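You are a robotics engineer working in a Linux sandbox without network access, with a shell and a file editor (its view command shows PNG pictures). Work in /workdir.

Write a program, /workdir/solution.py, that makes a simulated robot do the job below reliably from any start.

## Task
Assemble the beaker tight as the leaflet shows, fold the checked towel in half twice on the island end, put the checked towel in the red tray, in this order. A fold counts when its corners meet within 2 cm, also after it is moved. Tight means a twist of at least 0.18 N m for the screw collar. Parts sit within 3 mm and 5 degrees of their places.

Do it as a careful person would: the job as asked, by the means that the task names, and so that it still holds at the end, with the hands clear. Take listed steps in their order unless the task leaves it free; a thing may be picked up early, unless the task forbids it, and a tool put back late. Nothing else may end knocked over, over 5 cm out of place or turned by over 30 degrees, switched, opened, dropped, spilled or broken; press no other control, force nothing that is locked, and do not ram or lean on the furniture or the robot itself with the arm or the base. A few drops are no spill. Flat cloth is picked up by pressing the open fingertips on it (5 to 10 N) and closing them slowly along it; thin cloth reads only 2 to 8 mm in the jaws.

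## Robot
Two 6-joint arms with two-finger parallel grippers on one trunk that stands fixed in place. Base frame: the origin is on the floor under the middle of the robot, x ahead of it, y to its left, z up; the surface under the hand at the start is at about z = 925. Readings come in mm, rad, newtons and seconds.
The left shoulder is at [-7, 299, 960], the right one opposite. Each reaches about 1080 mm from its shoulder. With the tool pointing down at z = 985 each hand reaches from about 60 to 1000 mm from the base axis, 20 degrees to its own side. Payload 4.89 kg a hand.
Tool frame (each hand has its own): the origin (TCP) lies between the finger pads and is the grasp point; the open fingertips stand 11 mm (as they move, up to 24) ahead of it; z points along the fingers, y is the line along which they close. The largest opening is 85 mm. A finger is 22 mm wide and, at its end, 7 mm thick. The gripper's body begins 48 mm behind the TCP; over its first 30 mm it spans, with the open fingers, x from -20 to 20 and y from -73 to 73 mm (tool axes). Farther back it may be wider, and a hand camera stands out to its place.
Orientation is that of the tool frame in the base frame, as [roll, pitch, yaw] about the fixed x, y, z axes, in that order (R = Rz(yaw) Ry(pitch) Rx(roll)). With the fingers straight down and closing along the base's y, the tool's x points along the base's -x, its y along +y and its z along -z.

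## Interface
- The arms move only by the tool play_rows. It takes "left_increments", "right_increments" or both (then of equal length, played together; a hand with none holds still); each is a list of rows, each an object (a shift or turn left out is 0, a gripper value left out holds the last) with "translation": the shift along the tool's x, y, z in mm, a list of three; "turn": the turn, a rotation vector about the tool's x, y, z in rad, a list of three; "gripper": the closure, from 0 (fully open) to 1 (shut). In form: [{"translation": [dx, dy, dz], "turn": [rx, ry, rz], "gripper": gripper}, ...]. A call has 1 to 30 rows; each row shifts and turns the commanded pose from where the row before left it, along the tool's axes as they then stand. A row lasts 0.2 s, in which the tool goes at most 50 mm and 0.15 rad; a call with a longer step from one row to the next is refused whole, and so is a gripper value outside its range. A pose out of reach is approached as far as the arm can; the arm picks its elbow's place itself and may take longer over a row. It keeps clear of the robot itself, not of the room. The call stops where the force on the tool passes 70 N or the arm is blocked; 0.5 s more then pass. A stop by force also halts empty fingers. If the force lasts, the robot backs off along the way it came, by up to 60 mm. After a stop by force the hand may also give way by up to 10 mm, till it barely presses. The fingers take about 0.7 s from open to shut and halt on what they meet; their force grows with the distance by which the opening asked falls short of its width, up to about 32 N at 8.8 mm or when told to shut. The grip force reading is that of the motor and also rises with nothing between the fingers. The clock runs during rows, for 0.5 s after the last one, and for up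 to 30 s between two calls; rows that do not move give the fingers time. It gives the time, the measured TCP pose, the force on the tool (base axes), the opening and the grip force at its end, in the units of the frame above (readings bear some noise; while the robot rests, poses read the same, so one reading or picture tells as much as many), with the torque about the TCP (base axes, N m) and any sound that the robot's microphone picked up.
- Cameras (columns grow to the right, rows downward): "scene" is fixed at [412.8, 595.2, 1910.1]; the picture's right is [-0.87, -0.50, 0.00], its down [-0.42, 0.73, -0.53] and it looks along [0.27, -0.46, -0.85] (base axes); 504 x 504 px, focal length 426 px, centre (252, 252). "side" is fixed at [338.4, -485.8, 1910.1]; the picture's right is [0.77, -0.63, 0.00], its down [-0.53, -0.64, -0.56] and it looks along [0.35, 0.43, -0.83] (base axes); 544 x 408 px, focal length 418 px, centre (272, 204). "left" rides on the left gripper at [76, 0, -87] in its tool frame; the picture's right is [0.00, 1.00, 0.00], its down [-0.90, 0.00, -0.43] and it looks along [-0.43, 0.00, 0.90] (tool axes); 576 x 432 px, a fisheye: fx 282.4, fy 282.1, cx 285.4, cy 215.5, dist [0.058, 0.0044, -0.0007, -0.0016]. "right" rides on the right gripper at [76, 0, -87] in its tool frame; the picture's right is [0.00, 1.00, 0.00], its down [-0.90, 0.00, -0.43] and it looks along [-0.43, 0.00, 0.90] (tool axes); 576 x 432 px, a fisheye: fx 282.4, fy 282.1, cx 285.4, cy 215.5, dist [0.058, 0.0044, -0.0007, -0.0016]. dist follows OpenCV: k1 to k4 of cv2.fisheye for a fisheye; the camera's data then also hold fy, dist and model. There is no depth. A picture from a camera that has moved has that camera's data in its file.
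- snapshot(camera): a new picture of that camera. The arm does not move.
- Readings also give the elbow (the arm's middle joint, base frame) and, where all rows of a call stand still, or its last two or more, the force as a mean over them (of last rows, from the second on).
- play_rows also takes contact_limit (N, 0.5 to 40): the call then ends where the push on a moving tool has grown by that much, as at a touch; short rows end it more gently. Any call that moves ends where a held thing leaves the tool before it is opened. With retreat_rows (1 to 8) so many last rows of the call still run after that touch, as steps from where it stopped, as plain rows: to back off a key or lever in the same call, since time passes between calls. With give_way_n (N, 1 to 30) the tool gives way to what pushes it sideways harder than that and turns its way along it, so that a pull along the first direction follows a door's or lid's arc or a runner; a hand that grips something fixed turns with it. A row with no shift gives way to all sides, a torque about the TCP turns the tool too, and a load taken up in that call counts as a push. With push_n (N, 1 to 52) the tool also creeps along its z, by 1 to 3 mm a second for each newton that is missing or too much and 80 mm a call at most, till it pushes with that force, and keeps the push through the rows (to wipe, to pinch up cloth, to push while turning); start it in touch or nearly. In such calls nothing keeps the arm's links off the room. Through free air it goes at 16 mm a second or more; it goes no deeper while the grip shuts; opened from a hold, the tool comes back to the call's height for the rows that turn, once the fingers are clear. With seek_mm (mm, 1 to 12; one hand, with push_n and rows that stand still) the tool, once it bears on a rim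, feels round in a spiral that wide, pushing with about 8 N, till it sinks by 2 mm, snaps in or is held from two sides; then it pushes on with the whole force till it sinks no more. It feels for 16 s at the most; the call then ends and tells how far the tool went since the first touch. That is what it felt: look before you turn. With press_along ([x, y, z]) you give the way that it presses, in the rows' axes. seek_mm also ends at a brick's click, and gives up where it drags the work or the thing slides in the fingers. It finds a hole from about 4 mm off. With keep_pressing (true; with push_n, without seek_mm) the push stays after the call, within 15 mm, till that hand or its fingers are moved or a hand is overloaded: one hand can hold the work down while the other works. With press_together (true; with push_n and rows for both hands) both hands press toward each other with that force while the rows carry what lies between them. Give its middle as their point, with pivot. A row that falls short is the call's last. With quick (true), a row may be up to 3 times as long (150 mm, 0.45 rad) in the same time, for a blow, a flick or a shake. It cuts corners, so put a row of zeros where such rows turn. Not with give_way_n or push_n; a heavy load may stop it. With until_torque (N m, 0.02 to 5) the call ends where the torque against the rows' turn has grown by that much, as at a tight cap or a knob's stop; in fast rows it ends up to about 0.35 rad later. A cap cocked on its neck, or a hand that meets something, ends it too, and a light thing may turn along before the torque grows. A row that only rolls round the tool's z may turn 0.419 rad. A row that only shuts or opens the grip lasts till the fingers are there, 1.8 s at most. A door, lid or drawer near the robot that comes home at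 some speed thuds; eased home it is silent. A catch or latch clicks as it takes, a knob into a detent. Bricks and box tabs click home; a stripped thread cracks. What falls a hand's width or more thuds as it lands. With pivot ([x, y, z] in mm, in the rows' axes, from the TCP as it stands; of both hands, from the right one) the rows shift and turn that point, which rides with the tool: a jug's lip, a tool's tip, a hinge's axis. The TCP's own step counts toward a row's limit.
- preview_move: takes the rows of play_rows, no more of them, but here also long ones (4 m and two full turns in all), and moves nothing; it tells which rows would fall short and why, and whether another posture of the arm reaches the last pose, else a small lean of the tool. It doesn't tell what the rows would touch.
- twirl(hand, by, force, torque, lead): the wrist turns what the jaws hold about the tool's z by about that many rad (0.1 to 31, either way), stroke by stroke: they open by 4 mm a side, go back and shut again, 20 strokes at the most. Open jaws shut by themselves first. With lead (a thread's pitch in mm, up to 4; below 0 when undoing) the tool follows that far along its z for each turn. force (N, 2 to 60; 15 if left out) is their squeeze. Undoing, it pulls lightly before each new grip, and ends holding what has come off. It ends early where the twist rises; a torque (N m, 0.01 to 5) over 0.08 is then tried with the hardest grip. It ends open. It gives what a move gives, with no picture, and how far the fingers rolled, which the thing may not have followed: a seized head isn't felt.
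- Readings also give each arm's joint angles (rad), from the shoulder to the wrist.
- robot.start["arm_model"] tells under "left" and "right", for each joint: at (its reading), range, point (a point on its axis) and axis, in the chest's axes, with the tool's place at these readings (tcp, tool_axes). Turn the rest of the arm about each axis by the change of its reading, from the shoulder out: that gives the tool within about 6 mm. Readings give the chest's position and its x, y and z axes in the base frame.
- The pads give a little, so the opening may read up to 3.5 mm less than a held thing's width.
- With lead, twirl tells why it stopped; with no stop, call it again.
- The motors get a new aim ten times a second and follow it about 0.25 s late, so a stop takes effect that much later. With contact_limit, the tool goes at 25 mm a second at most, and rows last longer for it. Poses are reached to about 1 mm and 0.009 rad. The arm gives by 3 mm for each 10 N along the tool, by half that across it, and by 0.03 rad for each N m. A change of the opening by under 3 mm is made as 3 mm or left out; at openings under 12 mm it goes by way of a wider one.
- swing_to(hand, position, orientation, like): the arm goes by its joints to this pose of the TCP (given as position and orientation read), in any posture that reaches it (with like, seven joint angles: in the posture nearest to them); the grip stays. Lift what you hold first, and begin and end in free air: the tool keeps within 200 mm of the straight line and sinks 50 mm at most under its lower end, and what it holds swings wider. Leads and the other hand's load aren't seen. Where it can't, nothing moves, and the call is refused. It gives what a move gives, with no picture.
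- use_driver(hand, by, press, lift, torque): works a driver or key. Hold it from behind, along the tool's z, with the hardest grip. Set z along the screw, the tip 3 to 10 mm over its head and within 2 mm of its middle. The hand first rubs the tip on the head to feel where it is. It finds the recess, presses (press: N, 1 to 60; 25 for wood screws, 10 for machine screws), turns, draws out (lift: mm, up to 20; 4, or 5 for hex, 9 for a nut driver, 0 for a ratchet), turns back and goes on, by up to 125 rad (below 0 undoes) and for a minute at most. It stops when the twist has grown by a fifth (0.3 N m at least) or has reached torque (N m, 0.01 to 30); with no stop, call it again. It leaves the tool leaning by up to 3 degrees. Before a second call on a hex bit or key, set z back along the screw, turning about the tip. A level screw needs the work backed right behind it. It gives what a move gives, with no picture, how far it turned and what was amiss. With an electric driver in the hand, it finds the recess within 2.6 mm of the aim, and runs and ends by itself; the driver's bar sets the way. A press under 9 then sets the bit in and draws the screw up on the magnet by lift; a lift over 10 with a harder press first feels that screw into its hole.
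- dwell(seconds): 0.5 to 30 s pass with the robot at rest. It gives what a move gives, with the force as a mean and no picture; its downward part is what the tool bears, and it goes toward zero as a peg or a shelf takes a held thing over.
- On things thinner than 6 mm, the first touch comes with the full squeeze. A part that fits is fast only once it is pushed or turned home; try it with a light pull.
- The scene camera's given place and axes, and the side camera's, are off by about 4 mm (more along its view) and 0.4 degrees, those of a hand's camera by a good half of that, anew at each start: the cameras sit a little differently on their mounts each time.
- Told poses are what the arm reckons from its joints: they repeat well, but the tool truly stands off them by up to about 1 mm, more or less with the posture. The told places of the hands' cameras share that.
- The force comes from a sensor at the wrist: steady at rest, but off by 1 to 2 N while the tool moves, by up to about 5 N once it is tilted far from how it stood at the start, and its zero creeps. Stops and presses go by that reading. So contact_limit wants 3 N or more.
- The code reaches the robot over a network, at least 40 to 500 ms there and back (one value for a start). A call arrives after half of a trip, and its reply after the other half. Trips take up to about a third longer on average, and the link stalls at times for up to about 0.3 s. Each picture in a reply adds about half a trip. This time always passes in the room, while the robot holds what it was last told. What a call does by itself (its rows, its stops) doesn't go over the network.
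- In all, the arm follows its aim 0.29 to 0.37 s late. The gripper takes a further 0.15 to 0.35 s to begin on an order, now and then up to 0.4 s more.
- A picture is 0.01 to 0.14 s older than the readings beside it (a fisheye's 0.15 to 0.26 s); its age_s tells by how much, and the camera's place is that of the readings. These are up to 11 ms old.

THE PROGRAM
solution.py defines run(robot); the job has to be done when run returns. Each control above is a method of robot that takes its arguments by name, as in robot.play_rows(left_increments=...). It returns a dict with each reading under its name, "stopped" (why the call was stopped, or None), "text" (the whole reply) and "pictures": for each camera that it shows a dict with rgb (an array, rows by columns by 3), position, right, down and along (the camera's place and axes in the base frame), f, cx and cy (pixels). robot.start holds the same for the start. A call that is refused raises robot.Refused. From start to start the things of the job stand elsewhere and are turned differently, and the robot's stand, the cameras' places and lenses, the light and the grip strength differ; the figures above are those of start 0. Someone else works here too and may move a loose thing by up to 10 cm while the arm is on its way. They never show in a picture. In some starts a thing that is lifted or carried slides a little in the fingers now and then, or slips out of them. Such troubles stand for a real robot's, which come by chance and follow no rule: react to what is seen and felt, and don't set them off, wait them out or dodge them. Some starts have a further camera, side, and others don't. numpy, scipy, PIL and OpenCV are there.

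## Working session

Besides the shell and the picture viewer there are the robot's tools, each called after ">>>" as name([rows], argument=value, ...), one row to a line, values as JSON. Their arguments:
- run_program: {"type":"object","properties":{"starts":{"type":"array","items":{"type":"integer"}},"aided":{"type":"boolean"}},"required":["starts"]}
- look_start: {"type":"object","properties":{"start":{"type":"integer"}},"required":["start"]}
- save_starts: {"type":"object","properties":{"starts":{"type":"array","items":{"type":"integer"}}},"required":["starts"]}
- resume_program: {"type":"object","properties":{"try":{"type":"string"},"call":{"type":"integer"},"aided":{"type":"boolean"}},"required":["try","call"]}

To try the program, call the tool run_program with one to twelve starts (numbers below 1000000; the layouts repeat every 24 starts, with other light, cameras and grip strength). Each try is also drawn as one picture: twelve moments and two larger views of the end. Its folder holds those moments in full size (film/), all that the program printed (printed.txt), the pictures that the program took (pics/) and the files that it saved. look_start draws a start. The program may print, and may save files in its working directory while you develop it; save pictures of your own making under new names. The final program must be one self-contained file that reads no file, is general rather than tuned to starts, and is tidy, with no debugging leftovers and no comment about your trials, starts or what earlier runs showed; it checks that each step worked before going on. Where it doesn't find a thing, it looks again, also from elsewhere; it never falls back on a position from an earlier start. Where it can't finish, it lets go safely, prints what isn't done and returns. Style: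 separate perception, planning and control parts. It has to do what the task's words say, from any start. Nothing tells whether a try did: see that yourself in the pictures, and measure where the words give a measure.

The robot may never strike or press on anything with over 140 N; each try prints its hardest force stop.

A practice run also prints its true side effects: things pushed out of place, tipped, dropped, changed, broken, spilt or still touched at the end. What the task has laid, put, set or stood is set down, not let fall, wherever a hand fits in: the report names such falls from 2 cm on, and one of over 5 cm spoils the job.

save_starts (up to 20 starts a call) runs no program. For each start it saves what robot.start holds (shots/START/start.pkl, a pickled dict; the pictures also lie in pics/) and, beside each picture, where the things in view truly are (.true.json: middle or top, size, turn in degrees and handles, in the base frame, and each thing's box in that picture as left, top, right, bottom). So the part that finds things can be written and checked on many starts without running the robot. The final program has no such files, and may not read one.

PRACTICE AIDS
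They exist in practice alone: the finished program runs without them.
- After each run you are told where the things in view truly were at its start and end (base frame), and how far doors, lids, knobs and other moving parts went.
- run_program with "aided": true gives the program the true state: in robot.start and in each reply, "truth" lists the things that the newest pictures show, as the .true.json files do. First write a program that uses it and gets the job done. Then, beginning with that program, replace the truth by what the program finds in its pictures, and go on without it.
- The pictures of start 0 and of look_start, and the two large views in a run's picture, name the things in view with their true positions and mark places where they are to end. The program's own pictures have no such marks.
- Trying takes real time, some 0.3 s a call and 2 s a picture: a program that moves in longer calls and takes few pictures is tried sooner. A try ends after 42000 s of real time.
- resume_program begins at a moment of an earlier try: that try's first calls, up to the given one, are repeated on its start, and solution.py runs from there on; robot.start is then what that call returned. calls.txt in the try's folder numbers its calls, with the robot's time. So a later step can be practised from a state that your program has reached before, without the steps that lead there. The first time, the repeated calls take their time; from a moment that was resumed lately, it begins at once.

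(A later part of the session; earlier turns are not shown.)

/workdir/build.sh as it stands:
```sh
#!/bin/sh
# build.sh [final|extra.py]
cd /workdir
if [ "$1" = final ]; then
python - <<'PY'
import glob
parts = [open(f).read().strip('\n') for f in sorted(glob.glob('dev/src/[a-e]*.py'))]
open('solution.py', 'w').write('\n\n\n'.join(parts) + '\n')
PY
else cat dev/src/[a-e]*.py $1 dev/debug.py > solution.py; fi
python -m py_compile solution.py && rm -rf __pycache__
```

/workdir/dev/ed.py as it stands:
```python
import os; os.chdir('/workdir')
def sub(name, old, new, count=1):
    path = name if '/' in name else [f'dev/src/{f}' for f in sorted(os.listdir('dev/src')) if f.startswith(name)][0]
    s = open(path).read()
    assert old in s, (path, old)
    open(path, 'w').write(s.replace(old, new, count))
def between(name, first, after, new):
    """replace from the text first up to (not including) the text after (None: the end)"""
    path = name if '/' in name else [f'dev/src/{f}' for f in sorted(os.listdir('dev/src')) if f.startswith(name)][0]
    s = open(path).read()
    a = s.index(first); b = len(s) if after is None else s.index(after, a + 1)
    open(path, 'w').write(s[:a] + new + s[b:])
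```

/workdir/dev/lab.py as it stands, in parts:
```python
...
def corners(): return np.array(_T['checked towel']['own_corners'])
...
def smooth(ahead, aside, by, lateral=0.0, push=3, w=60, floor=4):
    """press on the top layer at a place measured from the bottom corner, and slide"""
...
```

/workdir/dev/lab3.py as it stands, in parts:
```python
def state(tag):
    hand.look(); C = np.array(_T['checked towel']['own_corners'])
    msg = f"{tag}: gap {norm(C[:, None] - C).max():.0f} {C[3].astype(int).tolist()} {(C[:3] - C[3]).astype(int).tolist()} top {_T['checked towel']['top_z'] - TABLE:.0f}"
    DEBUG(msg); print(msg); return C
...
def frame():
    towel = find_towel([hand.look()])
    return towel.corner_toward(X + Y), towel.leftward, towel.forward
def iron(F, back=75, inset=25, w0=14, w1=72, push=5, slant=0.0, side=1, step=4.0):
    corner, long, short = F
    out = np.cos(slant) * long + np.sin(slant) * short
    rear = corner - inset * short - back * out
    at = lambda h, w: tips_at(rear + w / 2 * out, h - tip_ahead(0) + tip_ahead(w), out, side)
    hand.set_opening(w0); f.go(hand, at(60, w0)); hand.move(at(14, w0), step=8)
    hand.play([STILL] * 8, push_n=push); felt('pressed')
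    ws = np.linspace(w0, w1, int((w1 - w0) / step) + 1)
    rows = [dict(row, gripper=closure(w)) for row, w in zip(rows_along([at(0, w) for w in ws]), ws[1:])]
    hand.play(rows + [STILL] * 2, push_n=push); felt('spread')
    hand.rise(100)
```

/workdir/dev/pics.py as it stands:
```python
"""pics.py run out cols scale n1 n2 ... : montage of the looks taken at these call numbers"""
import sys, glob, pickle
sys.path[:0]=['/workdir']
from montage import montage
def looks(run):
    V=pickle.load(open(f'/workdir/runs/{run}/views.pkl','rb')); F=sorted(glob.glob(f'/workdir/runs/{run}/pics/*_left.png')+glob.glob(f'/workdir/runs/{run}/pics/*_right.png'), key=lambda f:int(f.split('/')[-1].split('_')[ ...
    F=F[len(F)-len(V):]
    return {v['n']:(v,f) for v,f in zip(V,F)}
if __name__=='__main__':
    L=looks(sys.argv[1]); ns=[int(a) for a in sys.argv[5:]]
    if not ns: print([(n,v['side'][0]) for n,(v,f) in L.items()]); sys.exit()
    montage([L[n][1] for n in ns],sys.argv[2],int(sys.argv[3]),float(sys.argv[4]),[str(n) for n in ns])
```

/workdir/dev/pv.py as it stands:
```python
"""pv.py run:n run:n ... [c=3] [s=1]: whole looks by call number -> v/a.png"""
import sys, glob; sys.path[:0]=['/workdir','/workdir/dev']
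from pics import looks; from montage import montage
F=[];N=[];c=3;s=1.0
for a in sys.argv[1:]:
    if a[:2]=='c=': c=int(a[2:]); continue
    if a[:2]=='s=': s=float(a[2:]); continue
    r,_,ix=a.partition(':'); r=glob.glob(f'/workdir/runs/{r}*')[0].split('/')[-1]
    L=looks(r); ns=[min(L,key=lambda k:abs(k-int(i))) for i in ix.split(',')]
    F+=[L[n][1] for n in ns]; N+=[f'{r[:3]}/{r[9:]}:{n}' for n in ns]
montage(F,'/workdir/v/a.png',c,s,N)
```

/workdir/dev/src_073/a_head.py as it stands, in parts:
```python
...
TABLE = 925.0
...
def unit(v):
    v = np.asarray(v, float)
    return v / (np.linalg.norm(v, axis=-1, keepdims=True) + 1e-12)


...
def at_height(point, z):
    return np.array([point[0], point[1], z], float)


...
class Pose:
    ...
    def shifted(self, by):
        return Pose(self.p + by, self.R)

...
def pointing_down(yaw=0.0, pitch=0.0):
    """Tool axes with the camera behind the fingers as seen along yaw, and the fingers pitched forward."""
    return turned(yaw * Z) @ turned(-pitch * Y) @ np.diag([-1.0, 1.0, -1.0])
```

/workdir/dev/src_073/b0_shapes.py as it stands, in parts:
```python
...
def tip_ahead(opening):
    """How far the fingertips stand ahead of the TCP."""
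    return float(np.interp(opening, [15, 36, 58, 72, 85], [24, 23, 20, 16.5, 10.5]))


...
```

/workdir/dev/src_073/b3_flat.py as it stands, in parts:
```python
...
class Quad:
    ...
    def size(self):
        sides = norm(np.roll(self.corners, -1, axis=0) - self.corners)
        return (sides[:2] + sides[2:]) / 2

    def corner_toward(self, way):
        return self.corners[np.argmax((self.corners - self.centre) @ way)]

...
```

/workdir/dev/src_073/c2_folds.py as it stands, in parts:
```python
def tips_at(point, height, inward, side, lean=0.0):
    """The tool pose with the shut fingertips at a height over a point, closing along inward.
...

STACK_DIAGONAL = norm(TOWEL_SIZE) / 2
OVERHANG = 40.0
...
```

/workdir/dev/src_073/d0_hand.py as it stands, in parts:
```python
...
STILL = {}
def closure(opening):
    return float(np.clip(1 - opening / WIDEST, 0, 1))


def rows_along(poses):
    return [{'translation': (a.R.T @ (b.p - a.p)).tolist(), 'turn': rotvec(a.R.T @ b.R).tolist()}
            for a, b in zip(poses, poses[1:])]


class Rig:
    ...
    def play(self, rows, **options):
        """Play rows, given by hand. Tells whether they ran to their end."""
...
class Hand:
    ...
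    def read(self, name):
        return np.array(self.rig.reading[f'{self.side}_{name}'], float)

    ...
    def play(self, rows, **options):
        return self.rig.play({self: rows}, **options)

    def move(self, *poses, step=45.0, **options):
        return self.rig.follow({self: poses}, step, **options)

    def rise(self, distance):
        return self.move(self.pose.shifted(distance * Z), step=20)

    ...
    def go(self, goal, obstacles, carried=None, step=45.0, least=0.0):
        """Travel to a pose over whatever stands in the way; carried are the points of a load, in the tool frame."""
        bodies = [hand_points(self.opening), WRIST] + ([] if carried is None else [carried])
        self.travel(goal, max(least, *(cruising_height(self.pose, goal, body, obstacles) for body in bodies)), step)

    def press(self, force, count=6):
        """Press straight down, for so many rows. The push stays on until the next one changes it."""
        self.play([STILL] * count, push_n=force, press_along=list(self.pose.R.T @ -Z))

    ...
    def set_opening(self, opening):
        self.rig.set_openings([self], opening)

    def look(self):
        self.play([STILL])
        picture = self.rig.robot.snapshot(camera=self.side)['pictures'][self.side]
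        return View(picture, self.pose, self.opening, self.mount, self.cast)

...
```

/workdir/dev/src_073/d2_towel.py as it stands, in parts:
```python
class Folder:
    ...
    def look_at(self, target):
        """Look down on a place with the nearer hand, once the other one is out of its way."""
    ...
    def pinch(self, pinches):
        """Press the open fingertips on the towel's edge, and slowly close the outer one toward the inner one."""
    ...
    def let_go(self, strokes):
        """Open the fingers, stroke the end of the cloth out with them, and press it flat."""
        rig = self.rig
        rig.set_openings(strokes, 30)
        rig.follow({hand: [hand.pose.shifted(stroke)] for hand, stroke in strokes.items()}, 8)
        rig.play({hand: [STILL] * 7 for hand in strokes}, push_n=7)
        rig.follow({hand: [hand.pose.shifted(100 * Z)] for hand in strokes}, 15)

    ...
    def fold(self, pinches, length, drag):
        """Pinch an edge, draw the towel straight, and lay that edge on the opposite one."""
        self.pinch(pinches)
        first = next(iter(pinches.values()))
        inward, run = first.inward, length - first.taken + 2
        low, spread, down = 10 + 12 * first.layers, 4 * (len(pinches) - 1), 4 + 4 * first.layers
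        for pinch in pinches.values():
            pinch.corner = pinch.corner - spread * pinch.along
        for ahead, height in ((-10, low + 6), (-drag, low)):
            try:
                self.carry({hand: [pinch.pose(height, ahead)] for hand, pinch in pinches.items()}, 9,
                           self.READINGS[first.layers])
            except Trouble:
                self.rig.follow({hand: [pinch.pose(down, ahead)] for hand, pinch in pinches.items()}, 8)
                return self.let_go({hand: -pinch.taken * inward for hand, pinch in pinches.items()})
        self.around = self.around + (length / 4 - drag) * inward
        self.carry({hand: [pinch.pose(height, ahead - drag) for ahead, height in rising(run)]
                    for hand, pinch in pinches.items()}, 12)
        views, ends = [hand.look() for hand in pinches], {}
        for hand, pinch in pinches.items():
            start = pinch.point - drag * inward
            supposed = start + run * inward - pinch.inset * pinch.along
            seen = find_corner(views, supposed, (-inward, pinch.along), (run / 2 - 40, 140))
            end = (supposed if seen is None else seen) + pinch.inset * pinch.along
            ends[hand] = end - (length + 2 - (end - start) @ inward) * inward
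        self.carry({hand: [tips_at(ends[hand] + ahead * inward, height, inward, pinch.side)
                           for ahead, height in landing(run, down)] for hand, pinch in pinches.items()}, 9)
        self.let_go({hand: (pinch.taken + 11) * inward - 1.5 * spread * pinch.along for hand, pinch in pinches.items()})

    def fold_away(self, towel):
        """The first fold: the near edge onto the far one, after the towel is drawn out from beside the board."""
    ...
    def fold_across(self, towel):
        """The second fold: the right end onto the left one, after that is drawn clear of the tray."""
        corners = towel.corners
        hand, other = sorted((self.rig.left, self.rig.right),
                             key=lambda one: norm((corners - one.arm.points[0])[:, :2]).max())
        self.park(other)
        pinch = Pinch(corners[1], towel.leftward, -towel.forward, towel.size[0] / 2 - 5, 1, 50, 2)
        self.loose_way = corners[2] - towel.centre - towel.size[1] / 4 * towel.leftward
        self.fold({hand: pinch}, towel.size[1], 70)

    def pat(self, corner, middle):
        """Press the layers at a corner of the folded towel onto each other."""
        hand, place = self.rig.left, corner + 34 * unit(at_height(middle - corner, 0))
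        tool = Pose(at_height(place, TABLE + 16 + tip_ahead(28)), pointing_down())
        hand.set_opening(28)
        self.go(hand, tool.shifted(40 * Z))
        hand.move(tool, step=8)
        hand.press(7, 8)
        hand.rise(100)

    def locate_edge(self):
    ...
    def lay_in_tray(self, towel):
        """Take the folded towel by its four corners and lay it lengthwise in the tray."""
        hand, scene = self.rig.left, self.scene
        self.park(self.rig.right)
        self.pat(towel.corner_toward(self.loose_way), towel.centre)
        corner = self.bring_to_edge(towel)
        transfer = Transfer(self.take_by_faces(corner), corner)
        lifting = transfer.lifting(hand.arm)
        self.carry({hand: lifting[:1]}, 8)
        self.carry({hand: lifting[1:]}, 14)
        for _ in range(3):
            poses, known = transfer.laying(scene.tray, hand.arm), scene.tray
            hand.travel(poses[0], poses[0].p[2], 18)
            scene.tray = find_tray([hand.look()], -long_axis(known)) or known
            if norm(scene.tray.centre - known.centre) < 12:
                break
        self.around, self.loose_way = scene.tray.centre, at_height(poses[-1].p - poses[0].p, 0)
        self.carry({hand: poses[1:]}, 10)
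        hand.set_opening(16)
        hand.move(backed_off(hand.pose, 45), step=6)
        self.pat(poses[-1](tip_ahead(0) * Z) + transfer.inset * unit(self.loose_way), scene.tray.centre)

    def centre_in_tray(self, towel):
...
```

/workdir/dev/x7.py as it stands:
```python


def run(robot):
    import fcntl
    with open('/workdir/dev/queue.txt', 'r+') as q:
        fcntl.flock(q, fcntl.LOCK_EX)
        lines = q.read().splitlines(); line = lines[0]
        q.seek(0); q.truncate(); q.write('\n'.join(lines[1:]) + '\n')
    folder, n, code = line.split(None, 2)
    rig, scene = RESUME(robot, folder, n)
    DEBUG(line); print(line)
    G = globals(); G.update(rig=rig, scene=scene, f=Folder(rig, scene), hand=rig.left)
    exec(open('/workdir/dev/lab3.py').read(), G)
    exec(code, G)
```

>>> resume_program(try="080_start69", call=347, aided=true)

```text
start 69: the program ran to its end; ended at 684 s after 28 calls; force stops 0; side effects: none; picture: runs/087_start69/film.png
truly, at the start (base frame, mm): beaker cup middle [618.0, -287.0, 990.0], turned -164.0 degrees; handle ring middle [834.0, -228.0, 959.0], turned 88.0 degrees; spout middle [724.0, -227.0, 957.0], turned 52.0 degrees; screw collar middle [646.0, -369.0, 948.0], turned 89.0 degrees; spout cover middle [753.0, -416.0, 959.0], turned -136.0 degrees; checked towel middle [700.0, 13.0, 926.0], its own corners [[551.0, 217.0, 926.0], [550.0, -194.0, 926.0], [850.0, -194.0, 926.0], [848.0, 217.0, 926.0]], 100% lying open; island end top [640.0, -113.0, 925.0], turned -90.0 degrees; tray top [718.0, 330.0, 929.0], turned -91.0 degrees
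truly, at the end (base frame, mm): beaker cup middle [441.0, -430.0, 978.0], turned -179.0 degrees; handle ring middle [441.0, -430.0, 993.0], turned -14.0 degrees; spout middle [440.0, -431.0, 1044.0], turned 33.0 degrees; screw collar middle [441.0, -430.0, 1030.0], turned -130.0 degrees; spout cover middle [441.0, -430.0, 1056.0], turned -136.0 degrees; checked towel middle [509.0, 72.0, 928.0], its own corners [[576.0, 180.0, 928.0], [570.0, 174.0, 929.0], [574.0, 168.0, 933.0], [577.0, 178.0, 926.0]], 27% lying open; island end top [640.0, -113.0, 925.0], turned -90.0 degrees; tray top [718.0, 330.0, 929.0], turned -91.0 degrees; red tray middle [718.0, 330.0, 942.0], turned -91.0 degrees; drying board middle [709.0, -321.0, 957.0], turned -94.0 degrees
080_start69 347 F = frame(); state('before'); iron(F); state('ironed'); iron(F); state('again'); iron(F, inset=70); state('middle')
before: gap 23 [579, 143, 926] [[0, 1, 4], [-9, -5, 5], [-4, -16, 16]] top 17
ironed: gap 16 [579, 149, 926] [[-1, 2, 1], [-7, -4, 3], [-4, -13, 6]] top 16
again: gap 14 [577, 159, 926] [[-1, 2, 1], [-7, -4, 3], [-4, -10, 7]] top 16
middle: gap 13 [577, 178, 926] [[-1, 2, 2], [-7, -4, 3], [-3, -10, 7]] top 16
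```

>>> resume_program(try="085_start30", call=118, aided=true)

```text
start 30: the program ran to its end; ended at 263 s after 28 calls; force stops 0; side effects: none; picture: runs/088_start30/film.png
truly, at the start (base frame, mm): beaker cup middle [556.0, -352.0, 990.0], turned 47.0 degrees; handle ring middle [859.0, -332.0, 958.0], turned 60.0 degrees; spout middle [725.0, -323.0, 957.0], turned -177.0 degrees; screw collar middle [575.0, -513.0, 948.0], turned -137.0 degrees; spout cover middle [739.0, -499.0, 959.0], turned -88.0 degrees; checked towel middle [700.0, -87.0, 926.0], its own corners [[551.0, 118.0, 926.0], [550.0, -294.0, 926.0], [850.0, -294.0, 926.0], [848.0, 117.0, 926.0]], 100% lying open; island end top [640.0, -212.0, 925.0], turned -90.0 degrees; tray top [694.0, 249.0, 929.0], turned -97.0 degrees
truly, at the end (base frame, mm): beaker cup middle [465.0, -357.0, 952.0], turned 87.0 degrees; handle ring middle [859.0, -331.0, 958.0], turned 60.0 degrees; spout middle [725.0, -323.0, 957.0], turned -177.0 degrees; screw collar middle [575.0, -513.0, 948.0], turned -137.0 degrees; spout cover middle [739.0, -498.0, 959.0], turned -88.0 degrees; checked towel middle [499.0, -2.0, 929.0], its own corners [[561.0, 99.0, 928.0], [564.0, 102.0, 929.0], [565.0, 103.0, 932.0], [560.0, 97.0, 926.0]], 27% lying open; island end top [640.0, -212.0, 925.0], turned -90.0 degrees; tray top [694.0, 249.0, 929.0], turned -97.0 degrees; red tray middle [694.0, 249.0, 942.0], turned -97.0 degrees; island top drawer middle [705.0, 136.0, 764.0], slid to 0.0 (shut 0.0, open 428.0); drying board middle [708.0, -422.0, 957.0], turned -90.0 degrees
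truly, parts that move: island top drawer slides from 0 (shut) to 428 (open) mm: 0 at the start, 0 to 0 on the way, 0 at the end; island second drawer slides from 0 (shut) to 428 (open) mm: 0 at the start, 0 to 0 on the way, 0 at the end
085_start30 118 F = frame(); state('before'); iron(F); state('ironed'); iron(F); state('again'); iron(F, inset=70); state('middle')
before: gap 22 [560, 62, 926] [[0, 1, 1], [-2, 6, 2], [2, 1, 22]] top 23
ironed: gap 9 [560, 73, 926] [[1, 1, 2], [3, 4, 3], [5, 5, 6]] top 17
again: gap 9 [559, 83, 926] [[1, 1, 2], [4, 4, 3], [5, 5, 6]] top 17
middle: gap 10 [560, 97, 926] [[1, 2, 2], [4, 5, 3], [5, 6, 6]] top 17
```

```bash
cd /workdir; cat dev/queue.txt; ls runs | tail -4; cut -c1-170 runs/086_start27/log.txt | head -30; python dev/pv.py 086_start27:92,102,110,118 087_start69:349,359 s=0.8
```

```text
085_start35
086_start27
087_start69
088_start30
  90  173.6 085_start27 90 F = frame(); state('before'); iron(F); state('ironed'); iron(F); state('again'); iron(F, inset=70); state('middle')
  92  174.6   towel 2 [[525, 25], [683, 25], [667, 238], [525, 237]] size [149.8 213. ] fill 1.00 stray 0 whole True
  94  176.0 before: gap 30 [676, 239, 926] [[0, 1, 2], [-6, 3, 4], [-11, -18, 22]] top 23
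  98  185.3 pressed w 14.40 tip 5.40 F [ 0.6 -0.2  3.1]
  99  189.3 spread w 72.00 tip 3.90 F [ 0.5 -1.3  3.9]
 102  192.4 ironed: gap 14 [674, 255, 926] [[0, 1, 2], [-3, 3, 2], [-2, -7, 12]] top 17
 106  200.7 pressed w 13.90 tip 4.60 F [-1.3  0.1  4.3]
 107  204.7 spread w 72.00 tip 3.90 F [ 0.  -1.3  3.9]
 110  207.8 again: gap 12 [674, 267, 926] [[0, 2, 2], [-3, 3, 2], [-2, -6, 10]] top 17
 114  216.3 pressed w 13.90 tip 4.10 F [-0.3  0.3  3.8]
 115  220.3 spread w 72.70 tip 2.72 F [-0.3 -1.   5.2]
 118  223.4 middle: gap 16 [676, 283, 926] [[0, 1, 2], [-3, 3, 2], [-10, -1, 12]] top 17
 118  223.4 end; real s 93.08
```

View /workdir/v/a.png

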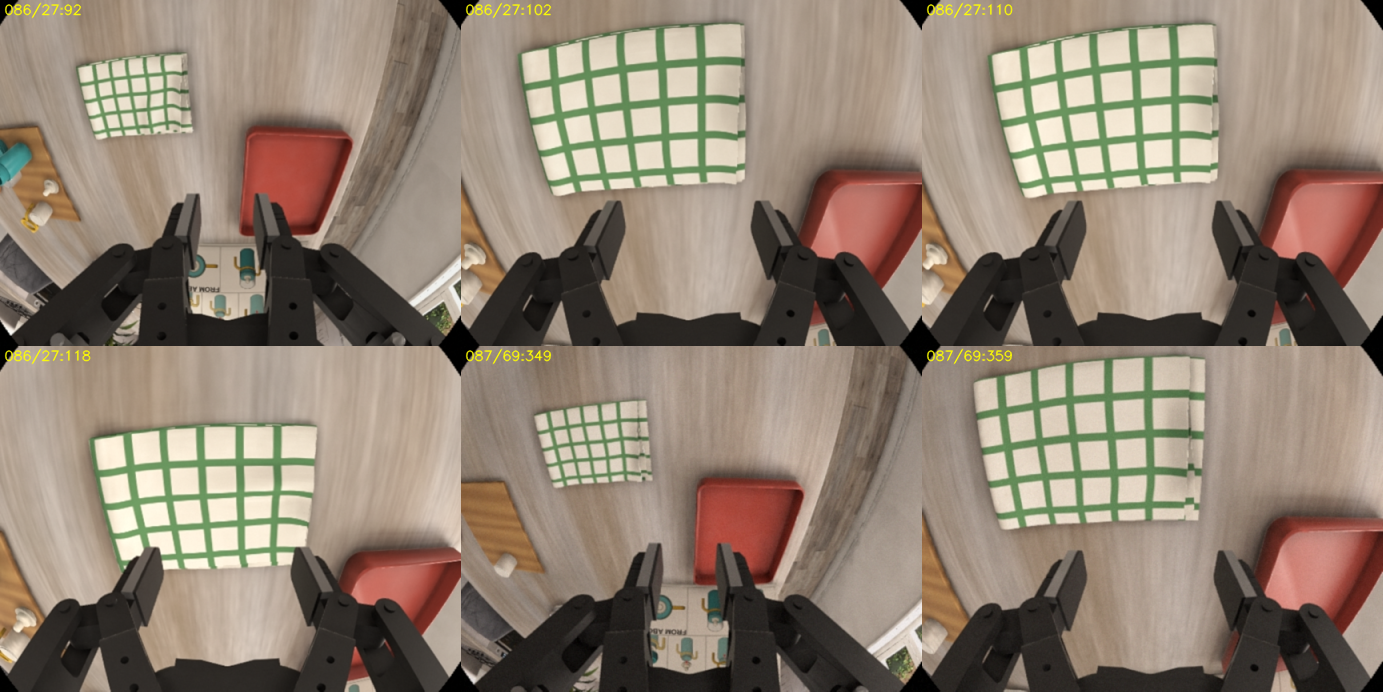

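```bash
cd /workdir && rm -rf dev/src_085 && cp -r dev/src dev/src_085 && python - <<'EOF'
exec(open('/workdir/dev/ed.py').read())
sub('d2', '''    def pat(self, corner, middle):
        """Press the layers at a corner of the folded towel onto each other."""
        hand, place = self.rig.left, corner + 34 * unit(at_height(middle - corner, 0))
        tool = Pose(at_height(place, TABLE + 16 + tip_ahead(28)), pointing_down())
        hand.set_opening(28)
        self.go(hand, tool.shifted(40 * Z))
        hand.move(tool, step=8)
        hand.press(7, 8)
        hand.rise(100)
''', '''    def smooth(self, hand, corner, outward, along):
        """Press the fingertips on the top layer, and spread them: one holds it, one strokes it out to the corner."""
        openings = np.linspace(14, 72, 15)
        poses = [spreading(corner + 25 * along - 75 * outward, outward, width) for width in openings]
        hand.set_opening(openings[0])
        self.go(hand, poses[0].shifted(60 * Z))
        hand.move(poses[0].shifted(14 * Z), step=8)
        hand.press(5, 8)
        rows = [dict(row, gripper=closure(width)) for row, width in zip(rows_along(poses), openings[1:])]
        hand.play(rows + [STILL] * 2, push_n=5)
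        hand.rise(100)
''')
sub('d2', '''        self.pat(towel.corner_toward(self.loose_way), towel.centre)
''', '')
sub('d2', '''        self.pat(poses[-1](tip_ahead(0) * Z) + transfer.inset * unit(self.loose_way), scene.tray.centre)
''', '''        hand.rise(100)
''')
sub('d2', '''        """Pinch an edge, draw the towel straight, and lay that edge on the opposite one."""
''', '''        """Pinch an edge, draw the towel straight, and lay that edge on the opposite one.

        Gives the places where the corners meet; there are none if the hold was poor and had to be given up.
        """
''')
sub('d2', '''                return self.let_go({hand: -pinch.taken * inward for hand, pinch in pinches.items()})
''', '''                self.let_go({hand: -pinch.taken * inward for hand, pinch in pinches.items()})
                return []
''')
sub('d2', '''        views, ends = [hand.look() for hand in pinches], {}
''', '''        views, corners, ends = [hand.look() for hand in pinches], [], {}
''')
sub('d2', '''            end = (supposed if seen is None else seen) + pinch.inset * pinch.along
''', '''            corners.append(supposed if seen is None else seen)
            end = corners[-1] + pinch.inset * pinch.along
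''')
sub('d2', '''1.5 * spread * pinch.along for hand, pinch in pinches.items()})
''', '''1.5 * spread * pinch.along for hand, pinch in pinches.items()})
        return corners
''')
sub('d2', '''        self.fold({hand: pinch}, towel.size[1], 70)
''', '''        for corner in self.fold({hand: pinch}, towel.size[1], 70):
            self.smooth(hand, corner, pinch.inward, pinch.along)
''')
sub('c2', '''STACK_DIAGONAL = ''', '''def spreading(place, outward, opening):
    """The tool pose with one fingertip on the island at a place, and the other one an opening farther out."""
    return tips_at(place + opening / 2 * outward, tip_ahead(opening) - tip_ahead(0), outward, 1)


STACK_DIAGONAL = ''')
EOF
grep -n "transfer.inset\|\.inset" dev/src/*.py | cut -c1-150; awk 'length>120' dev/src/*.py
cat >> dev/lab3.py <<'EOF'
def stress(n):
    for k in range(n):
        corner, long, short = frame()
        f.smooth(hand, corner + np.array([(-6, 6, 0, -3, 3)[k % 5], (0, -8, 5, -12, -4)[k % 5], 0]), long, -short); state(f'stroke {k}')
        f.look_at(corner - 60 * long - 75 * short)
EOF
./build.sh dev/x7.py
cat > dev/queue.txt <<'EOF'
085_start27 90 stress(5)
080_start69 347 stress(7)
085_start30 118 stress(5)
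EOF
```

```text
dev/src/c2_folds.py:34:        return self.corner + self.inset * self.along + self.taken * self.inward
dev/src/c2_folds.py:96:        self.hold, self.inset = hold, norm((hold - corner)[:2])
dev/src/c2_folds.py:97:        self.length = STACK_DIAGONAL - self.inset
dev/src/c2_folds.py:116:        foot = tray.centre - (STACK_DIAGONAL / 2 - self.inset) * heading(yaw) + 5 * along
dev/src/d2_towel.py:156:            supposed = start + run * inward - pinch.inset * pinch.along
dev/src/d2_towel.py:159:            end = corners[-1] + pinch.inset * pinch.along
```

>>> resume_program(try="085_start27", call=90, aided=true)

```text
start 27: the program ran to its end; ended at 285 s after 66 calls; force stops 0; side effects: none; picture: runs/089_start27/film.png
truly, at the start (base frame, mm): beaker cup middle [692.0, -198.0, 990.0], turned -141.0 degrees; handle ring middle [934.0, -303.0, 958.0], turned -25.0 degrees; spout middle [805.0, -150.0, 957.0], turned 168.0 degrees; screw collar middle [685.0, -284.0, 948.0], turned -92.0 degrees; spout cover middle [763.0, -282.0, 959.0], turned 178.0 degrees; checked towel middle [821.0, 110.0, 926.0], its own corners [[669.0, 314.0, 926.0], [673.0, -98.0, 926.0], [973.0, -95.0, 926.0], [967.0, 317.0, 926.0]], 100% lying open; island end top [740.0, -12.0, 925.0], turned -90.0 degrees; tray top [805.0, 443.0, 929.0], turned -91.0 degrees
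truly, at the end (base frame, mm): beaker cup middle [700.0, -195.0, 990.0], turned -159.0 degrees; handle ring middle [934.0, -303.0, 958.0], turned -25.0 degrees; spout middle [805.0, -150.0, 957.0], turned 168.0 degrees; screw collar middle [685.0, -284.0, 948.0], turned -92.0 degrees; spout cover middle [763.0, -282.0, 959.0], turned 178.0 degrees; checked towel middle [609.0, 191.0, 928.0], its own corners [[672.0, 296.0, 928.0], [670.0, 298.0, 928.0], [665.0, 290.0, 938.0], [672.0, 295.0, 926.0]], 27% lying open; island end top [740.0, -12.0, 925.0], turned -90.0 degrees; tray top [805.0, 443.0, 929.0], turned -91.0 degrees; red tray middle [805.0, 443.0, 942.0], turned -91.0 degrees
truly, parts that move: island top drawer slides from 0 (shut) to 428 (open) mm: 0 at the start, 0 to 0 on the way, 0 at the end; island second drawer slides from 0 (shut) to 428 (open) mm: 0 at the start, 0 to 0 on the way, 0 at the end
085_start27 90 stress(5)
stroke 0: gap 16 [677, 255, 926] [[0, 2, 2], [-3, 3, 2], [-8, -9, 11]] top 18
stroke 1: gap 16 [675, 268, 926] [[0, 1, 2], [-3, 3, 2], [-9, -7, 11]] top 18
stroke 2: gap 18 [673, 276, 926] [[0, 2, 2], [-2, 4, 2], [-7, -7, 15]] top 17
stroke 3: gap 17 [674, 283, 926] [[0, 2, 2], [-2, 3, 2], [-7, -7, 14]] top 17
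stroke 4: gap 15 [672, 295, 926] [[0, 1, 2], [-2, 3, 2], [-7, -5, 12]] top 17
```

>>> resume_program(try="080_start69", call=347, aided=true)

```text
start 69: the program ran to its end; ended at 784 s after 92 calls; force stops 0; side effects: none; picture: runs/090_start69/film.png
truly, at the start (base frame, mm): beaker cup middle [618.0, -287.0, 990.0], turned -164.0 degrees; handle ring middle [834.0, -228.0, 959.0], turned 88.0 degrees; spout middle [724.0, -227.0, 957.0], turned 52.0 degrees; screw collar middle [646.0, -369.0, 948.0], turned 89.0 degrees; spout cover middle [753.0, -416.0, 959.0], turned -136.0 degrees; checked towel middle [700.0, 13.0, 926.0], its own corners [[551.0, 217.0, 926.0], [550.0, -194.0, 926.0], [850.0, -194.0, 926.0], [848.0, 217.0, 926.0]], 100% lying open; island end top [640.0, -113.0, 925.0], turned -90.0 degrees; tray top [718.0, 330.0, 929.0], turned -91.0 degrees
truly, at the end (base frame, mm): beaker cup middle [441.0, -430.0, 978.0], turned -179.0 degrees; handle ring middle [441.0, -430.0, 993.0], turned -14.0 degrees; spout middle [440.0, -431.0, 1044.0], turned 33.0 degrees; screw collar middle [441.0, -430.0, 1030.0], turned -130.0 degrees; spout cover middle [441.0, -430.0, 1056.0], turned -136.0 degrees; checked towel middle [511.0, 74.0, 928.0], its own corners [[573.0, 184.0, 927.0], [569.0, 178.0, 929.0], [572.0, 173.0, 934.0], [574.0, 182.0, 926.0]], 26% lying open; island end top [640.0, -113.0, 925.0], turned -90.0 degrees; tray top [718.0, 330.0, 929.0], turned -91.0 degrees; orange t-shirt middle [661.0, -589.0, 955.0], its own corners (two of the hem, then the upper outer ends) [[629.0, -600.0, 934.0], [655.0, -607.0, 926.0], [719.0, -675.0, 926.0], [634.0, -489.0, 927.0]], the middle of its top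 edge [705.0, -572.0, 927.0], 21% lying open; drying board middle [709.0, -321.0, 957.0], turned -94.0 degrees
080_start69 347 stress(7)
stroke 0: gap 17 [578, 149, 926] [[0, 2, 1], [-7, -5, 3], [-4, -14, 5]] top 16
stroke 1: gap 14 [578, 158, 926] [[-1, 2, 1], [-7, -4, 3], [-5, -10, 6]] top 16
stroke 2: gap 13 [576, 163, 926] [[-1, 2, 1], [-6, -4, 3], [-4, -10, 6]] top 16
stroke 3: gap 14 [576, 168, 926] [[-1, 2, 1], [-6, -5, 3], [-4, -10, 7]] top 16
stroke 4: gap 13 [576, 174, 926] [[-1, 2, 1], [-7, -4, 3], [-4, -9, 7]] top 16
stroke 5: gap 15 [576, 175, 926] [[-1, 2, 1], [-6, -5, 3], [-5, -12, 5]] top 16
stroke 6: gap 13 [574, 182, 926] [[-1, 2, 1], [-5, -4, 3], [-2, -9, 8]] top 16
```

>>> resume_program(try="085_start30", call=118, aided=true)

```text
start 30: the program ran to its end; ended at 320 s after 66 calls; force stops 0; side effects: none; picture: runs/091_start30/film.png
truly, at the start (base frame, mm): beaker cup middle [556.0, -352.0, 990.0], turned 47.0 degrees; handle ring middle [859.0, -332.0, 958.0], turned 60.0 degrees; spout middle [725.0, -323.0, 957.0], turned -177.0 degrees; screw collar middle [575.0, -513.0, 948.0], turned -137.0 degrees; spout cover middle [739.0, -499.0, 959.0], turned -88.0 degrees; checked towel middle [700.0, -87.0, 926.0], its own corners [[551.0, 118.0, 926.0], [550.0, -294.0, 926.0], [850.0, -294.0, 926.0], [848.0, 117.0, 926.0]], 100% lying open; island end top [640.0, -212.0, 925.0], turned -90.0 degrees; tray top [694.0, 249.0, 929.0], turned -97.0 degrees
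truly, at the end (base frame, mm): beaker cup middle [465.0, -357.0, 952.0], turned 87.0 degrees; handle ring middle [859.0, -331.0, 958.0], turned 60.0 degrees; spout middle [725.0, -323.0, 957.0], turned -177.0 degrees; screw collar middle [575.0, -513.0, 948.0], turned -137.0 degrees; spout cover middle [739.0, -498.0, 959.0], turned -88.0 degrees; checked towel middle [500.0, 6.0, 929.0], its own corners [[557.0, 109.0, 928.0], [562.0, 113.0, 928.0], [562.0, 114.0, 932.0], [556.0, 108.0, 926.0]], 27% lying open; island end top [640.0, -212.0, 925.0], turned -90.0 degrees; tray top [694.0, 249.0, 929.0], turned -97.0 degrees; red tray middle [694.0, 249.0, 942.0], turned -97.0 degrees; drying board middle [708.0, -422.0, 957.0], turned -90.0 degrees
truly, parts that move: island top drawer slides from 0 (shut) to 428 (open) mm: 0 at the start, 0 to 0 on the way, 0 at the end; island second drawer slides from 0 (shut) to 428 (open) mm: 0 at the start, 0 to 0 on the way, 0 at the end
085_start30 118 stress(5)
stroke 0: gap 8 [562, 68, 926] [[1, 1, 2], [4, 5, 3], [4, 4, 5]] top 17
stroke 1: gap 8 [560, 77, 926] [[1, 1, 2], [5, 5, 3], [4, 4, 5]] top 17
stroke 2: gap 10 [558, 84, 926] [[1, 2, 2], [6, 5, 3], [5, 7, 6]] top 17
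stroke 3: gap 10 [558, 97, 926] [[1, 1, 2], [6, 5, 2], [5, 6, 6]] top 17
stroke 4: gap 10 [556, 108, 926] [[1, 1, 2], [6, 5, 2], [6, 6, 6]] top 17
```

```bash
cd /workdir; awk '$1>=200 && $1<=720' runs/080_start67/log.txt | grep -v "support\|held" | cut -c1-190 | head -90
```

```text
 205  408.6 take screw collar opening 58.00 lean 18.58 Fz -0.70
 208  413.4 TROUBLE in fetch the screw collar has slipped
 216  434.6   follow screw collar [ 553.4 -424.9  946.5] tilt 0 0.00 0.00 err [-36.6 103.1  -3.2] truetilt 173
 216  434.6   search screw collar [ 591.  -528.4  928.5] tilt 172 0.63 0.63 err [-0.4 -0.2  0.1] truetilt 173
 222  448.9   follow screw collar [ 591.5 -527.8  928.5] tilt 172 0.65 0.65 err [ 0.  -0.3  0.1] truetilt 173
 222  448.9   search screw collar [ 589.8 -528.2  928.7] tilt 180 0.57 0.57 err [-0.2 -0.2  0.4] truetilt 173
 236  479.9 take screw collar opening 57.60 lean 35.62 Fz -1.00
 244  502.9   lowered -0.11
 246  506.5   released; Fz 2.70
 246  506.5 put down [ 480.4 -338.3  958.1] tilt 76
 254  525.9   follow screw collar [ 472.1 -339.9  958.1] tilt 76 0.00 0.00 err [ -7.5  -1.7 -23.5] truetilt 77
 254  525.9   search screw collar [ 482.1 -388.3  925.3] tilt 180 0.70 0.70 err [  0.1 -60.3 -42.9] truetilt 77
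 260  540.1   follow screw collar [ 482.6 -388.5  924.9] tilt 180 0.61 0.61 err [  0.6 -60.5 -43.4] truetilt 77
 260  540.1   search screw collar [ 482.5 -388.5  924.9] tilt 180 0.61 0.61 err [  0.5 -60.5 -43.4] truetilt 77
 273  566.5 take screw collar opening 56.00 lean 39.82 Fz -0.30
 281  585.5   lowered -2.15
 283  589.4   released; Fz 1.90
 283  589.4 put down [ 473.2 -324.4  959.1] tilt 71
 290  605.1   follow screw collar [ 471.3 -332.4  959.1] tilt 71 0.00 0.00 err [ 46.8 -28.1  19.7] truetilt 180
 290  605.1   search screw collar [ 433.9 -307.7  924.8] tilt 180 0.68 0.68 err [-0.1  0.3 -0.5] truetilt 180
 298  626.0   follow screw collar [ 434.  -307.5  924.5] tilt 180 0.64 0.64 err [ 0.   0.5 -0.7] truetilt 180
 298  626.0   search screw collar [ 434.  -307.5  924.5] tilt 180 0.64 0.64 err [ 0.   0.5 -0.7] truetilt 180
 311  653.0 take screw collar opening 56.80 lean 40.51 Fz -0.50
 319  672.9   lowered -0.35
 321  676.5   released; Fz 2.10
 321  676.5 put down [ 473.2 -324.4  959.1] tilt 71
 329  696.0   follow screw collar [ 464.4 -314.6  957.7] tilt 69 0.04 0.04 err [ 31.6 -10.6  18. ] truetilt 180
 329  696.0   search screw collar [ 441.5 -308.4  924.5] tilt 180 0.67 0.67 err [-0.5 -0.4 -0.7] truetilt 180
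 336  713.0   follow screw collar [ 441.9 -308.3  924.4] tilt 180 0.63 0.63 err [-0.1 -0.3 -0.8] truetilt 180
 336  713.0   search screw collar [ 441.9 -308.3  924.4] tilt 180 0.62 0.62 err [-0.1 -0.3 -0.8] truetilt 180
 349  739.8 take screw collar opening 56.00 lean 40.28 Fz -0.20
 357  758.8   follow screw collar [ 434.  -317.8  946.5] tilt 0 0.00 0.00 err [ -8.  -10.8 -18.2] truetilt 180
 357  758.8   search screw collar [ 509.1 -290.5  924.5] tilt 180 0.61 0.61 err [ 67.1  16.5 -18.7] truetilt 180
 365  779.7   follow screw collar [ 509.1 -290.4  924.8] tilt 180 0.65 0.65 err [ 67.1  16.6 -18.5] truetilt 180
 365  779.7   search screw collar [ 509.1 -290.3  924.8] tilt 180 0.65 0.65 err [ 67.1  16.7 -18.4] truetilt 180
 378  807.5 take screw collar opening 58.00 lean 40.51 Fz -1.20
 386  829.3   lowered -0.10
 388  832.9   released; Fz 2.50
 388  832.9 put down [ 472.5 -328.4  959.2] tilt 71
 396  852.1   follow screw collar [ 468.5 -336.7  959.1] tilt 71 0.00 0.00 err [ -4.4  -8.5 -26.3] truetilt 71
 396  852.1   search screw collar [ 425.  -329.7  924.9] tilt 180 0.70 0.70 err [-58.   -1.7 -46.3] truetilt 71
 403  869.5   follow screw collar [ 425.3 -329.6  924.7] tilt 180 0.63 0.63 err [-57.7  -1.6 -46.6] truetilt 71
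 403  869.5   search screw collar [ 425.3 -329.6  924.7] tilt 180 0.64 0.64 err [-57.7  -1.6 -46.6] truetilt 71
 416  897.2 take screw collar opening 57.60 lean 40.28 Fz 0.70
 424  917.8   lowered 0.17
 426  921.4   released; Fz 2.30
 426  921.4 put down [ 473.3 -324.3  959.1] tilt 71
 433  937.2   follow screw collar [ 465.  -332.6  959.3] tilt 71 0.00 0.00 err [ 50.5 -28.3  19.8] truetilt 180
 433  937.2   search screw collar [ 423.8 -308.2  924.9] tilt 180 0.70 0.70 err [-0.2 -0.2 -0.4] truetilt 180
 440  954.1   follow screw collar [ 423.8 -308.1  924.9] tilt 180 0.63 0.63 err [-0.2 -0.1 -0.4] truetilt 180
 440  954.1   search screw collar [ 423.8 -308.1  924.8] tilt 180 0.62 0.62 err [-0.2 -0.1 -0.5] truetilt 180
 453  981.7 take screw collar opening 57.60 lean 40.22 Fz 1.00
 461 1002.5   lowered 0.21
 463 1006.2   released; Fz 2.00
 463 1006.2 put down [ 473.3 -324.3  959.1] tilt 71
 471 1025.7   follow screw collar [ 468.4 -332.1  959.3] tilt 71 0.00 0.00 err [ 47.8 -24.9  19.8] truetilt 180
 471 1025.7   search screw collar [ 429.5 -311.   924.8] tilt 180 0.67 0.67 err [-0.5 -0.  -0.5] truetilt 180
 477 1039.3   follow screw collar [ 429.5 -311.2  925.1] tilt 180 0.66 0.66 err [-0.5 -0.2 -0.1] truetilt 180
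 477 1039.3   search screw collar [ 429.5 -311.3  925.1] tilt 180 0.66 0.66 err [-0.5 -0.3 -0.1] truetilt 180
 490 1066.4 take screw collar opening 58.00 lean 40.28 Fz 0.30
 498 1086.4   lowered 0.22
 500 1090.0   released; Fz 1.80
 500 1090.0 put down [ 473.2 -324.4  959.1] tilt 71
 500 1090.0 TROUBLE in fetch the screw collar cannot be taken as it lies
 507 1105.8   follow screw collar [ 474.7 -332.7  959.4] tilt 71 0.00 0.00 err [ 48.2 -26.3  19.9] truetilt 180
 507 1105.8   search screw collar [ 436.2 -310.   924.9] tilt 180 0.67 0.67 err [ 0.2 -0.  -0.4] truetilt 180
 514 1123.0   follow screw collar [ 435.8 -310.   924.4] tilt 180 0.61 0.61 err [-0.2  0.  -0.8] truetilt 180
 514 1123.0   search screw collar [ 435.8 -310.   924.4] tilt 180 0.61 0.61 err [-0.2  0.  -0.8] truetilt 180
 527 1150.6 take screw collar opening 58.00 lean 40.11 Fz -0.30
 535 1170.4   lowered 0.41
 537 1174.0   released; Fz 2.70
 537 1174.0 put down [ 473.2 -324.4  959.1] tilt 71
 544 1189.8   follow screw collar [ 478.9 -332.4  959.6] tilt 71 0.00 0.00 err [ 51.4 -22.1  20. ] truetilt 180
 544 1189.8   search screw collar [ 437.  -313.5  924.7] tilt 180 0.71 0.71 err [-0.   0.5 -0.5] truetilt 180
 552 1211.0   follow screw collar [ 437.1 -313.6  924.6] tilt 180 0.62 0.62 err [ 0.1  0.4 -0.7] truetilt 180
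 552 1211.0   search screw collar [ 437.1 -313.6  924.6] tilt 180 0.62 0.62 err [ 0.1  0.4 -0.7] truetilt 180
 565 1237.9 take screw collar opening 58.00 lean 40.39 Fz 0.10
 573 1257.6   lowered -0.28
 575 1261.2   released; Fz 2.50
 575 1261.2 put down [ 473.2 -324.4  959.1] tilt 71
 583 1280.8   follow screw collar [ 465.1 -333.1  959.1] tilt 71 0.00 0.00 err [ -8.3  -7.7 -25.3] truetilt 71
 583 1280.8   search screw collar [ 426.  -300.1  924.6] tilt 180 0.70 0.70 err [-57.   28.9 -45.7] truetilt 71
 590 1297.9   follow screw collar [ 426.  -300.4  924.4] tilt 180 0.63 0.63 err [-57.   28.6 -45.9] truetilt 71
 590 1297.9   search screw collar [ 426.  -300.4  924.4] tilt 180 0.63 0.63 err [-57.   28.6 -45.9] truetilt 71
 603 1324.4 take screw collar opening 58.00 lean 39.99 Fz 0.40
 611 1344.2   lowered -0.37
 613 1348.0   released; Fz 2.40
 613 1348.0 put down [ 473.2 -324.4  959.1] tilt 71
 620 1363.8   follow screw collar [ 465.3 -332.6  959.2] tilt 71 0.00 0.00 err [ 51.7 -24.3  19.7] truetilt 180
 620 1363.8   search screw collar [ 422.7 -311.8  924.8] tilt 180 0.70 0.70 err [-0.3  0.2 -0.5] truetilt 180
```

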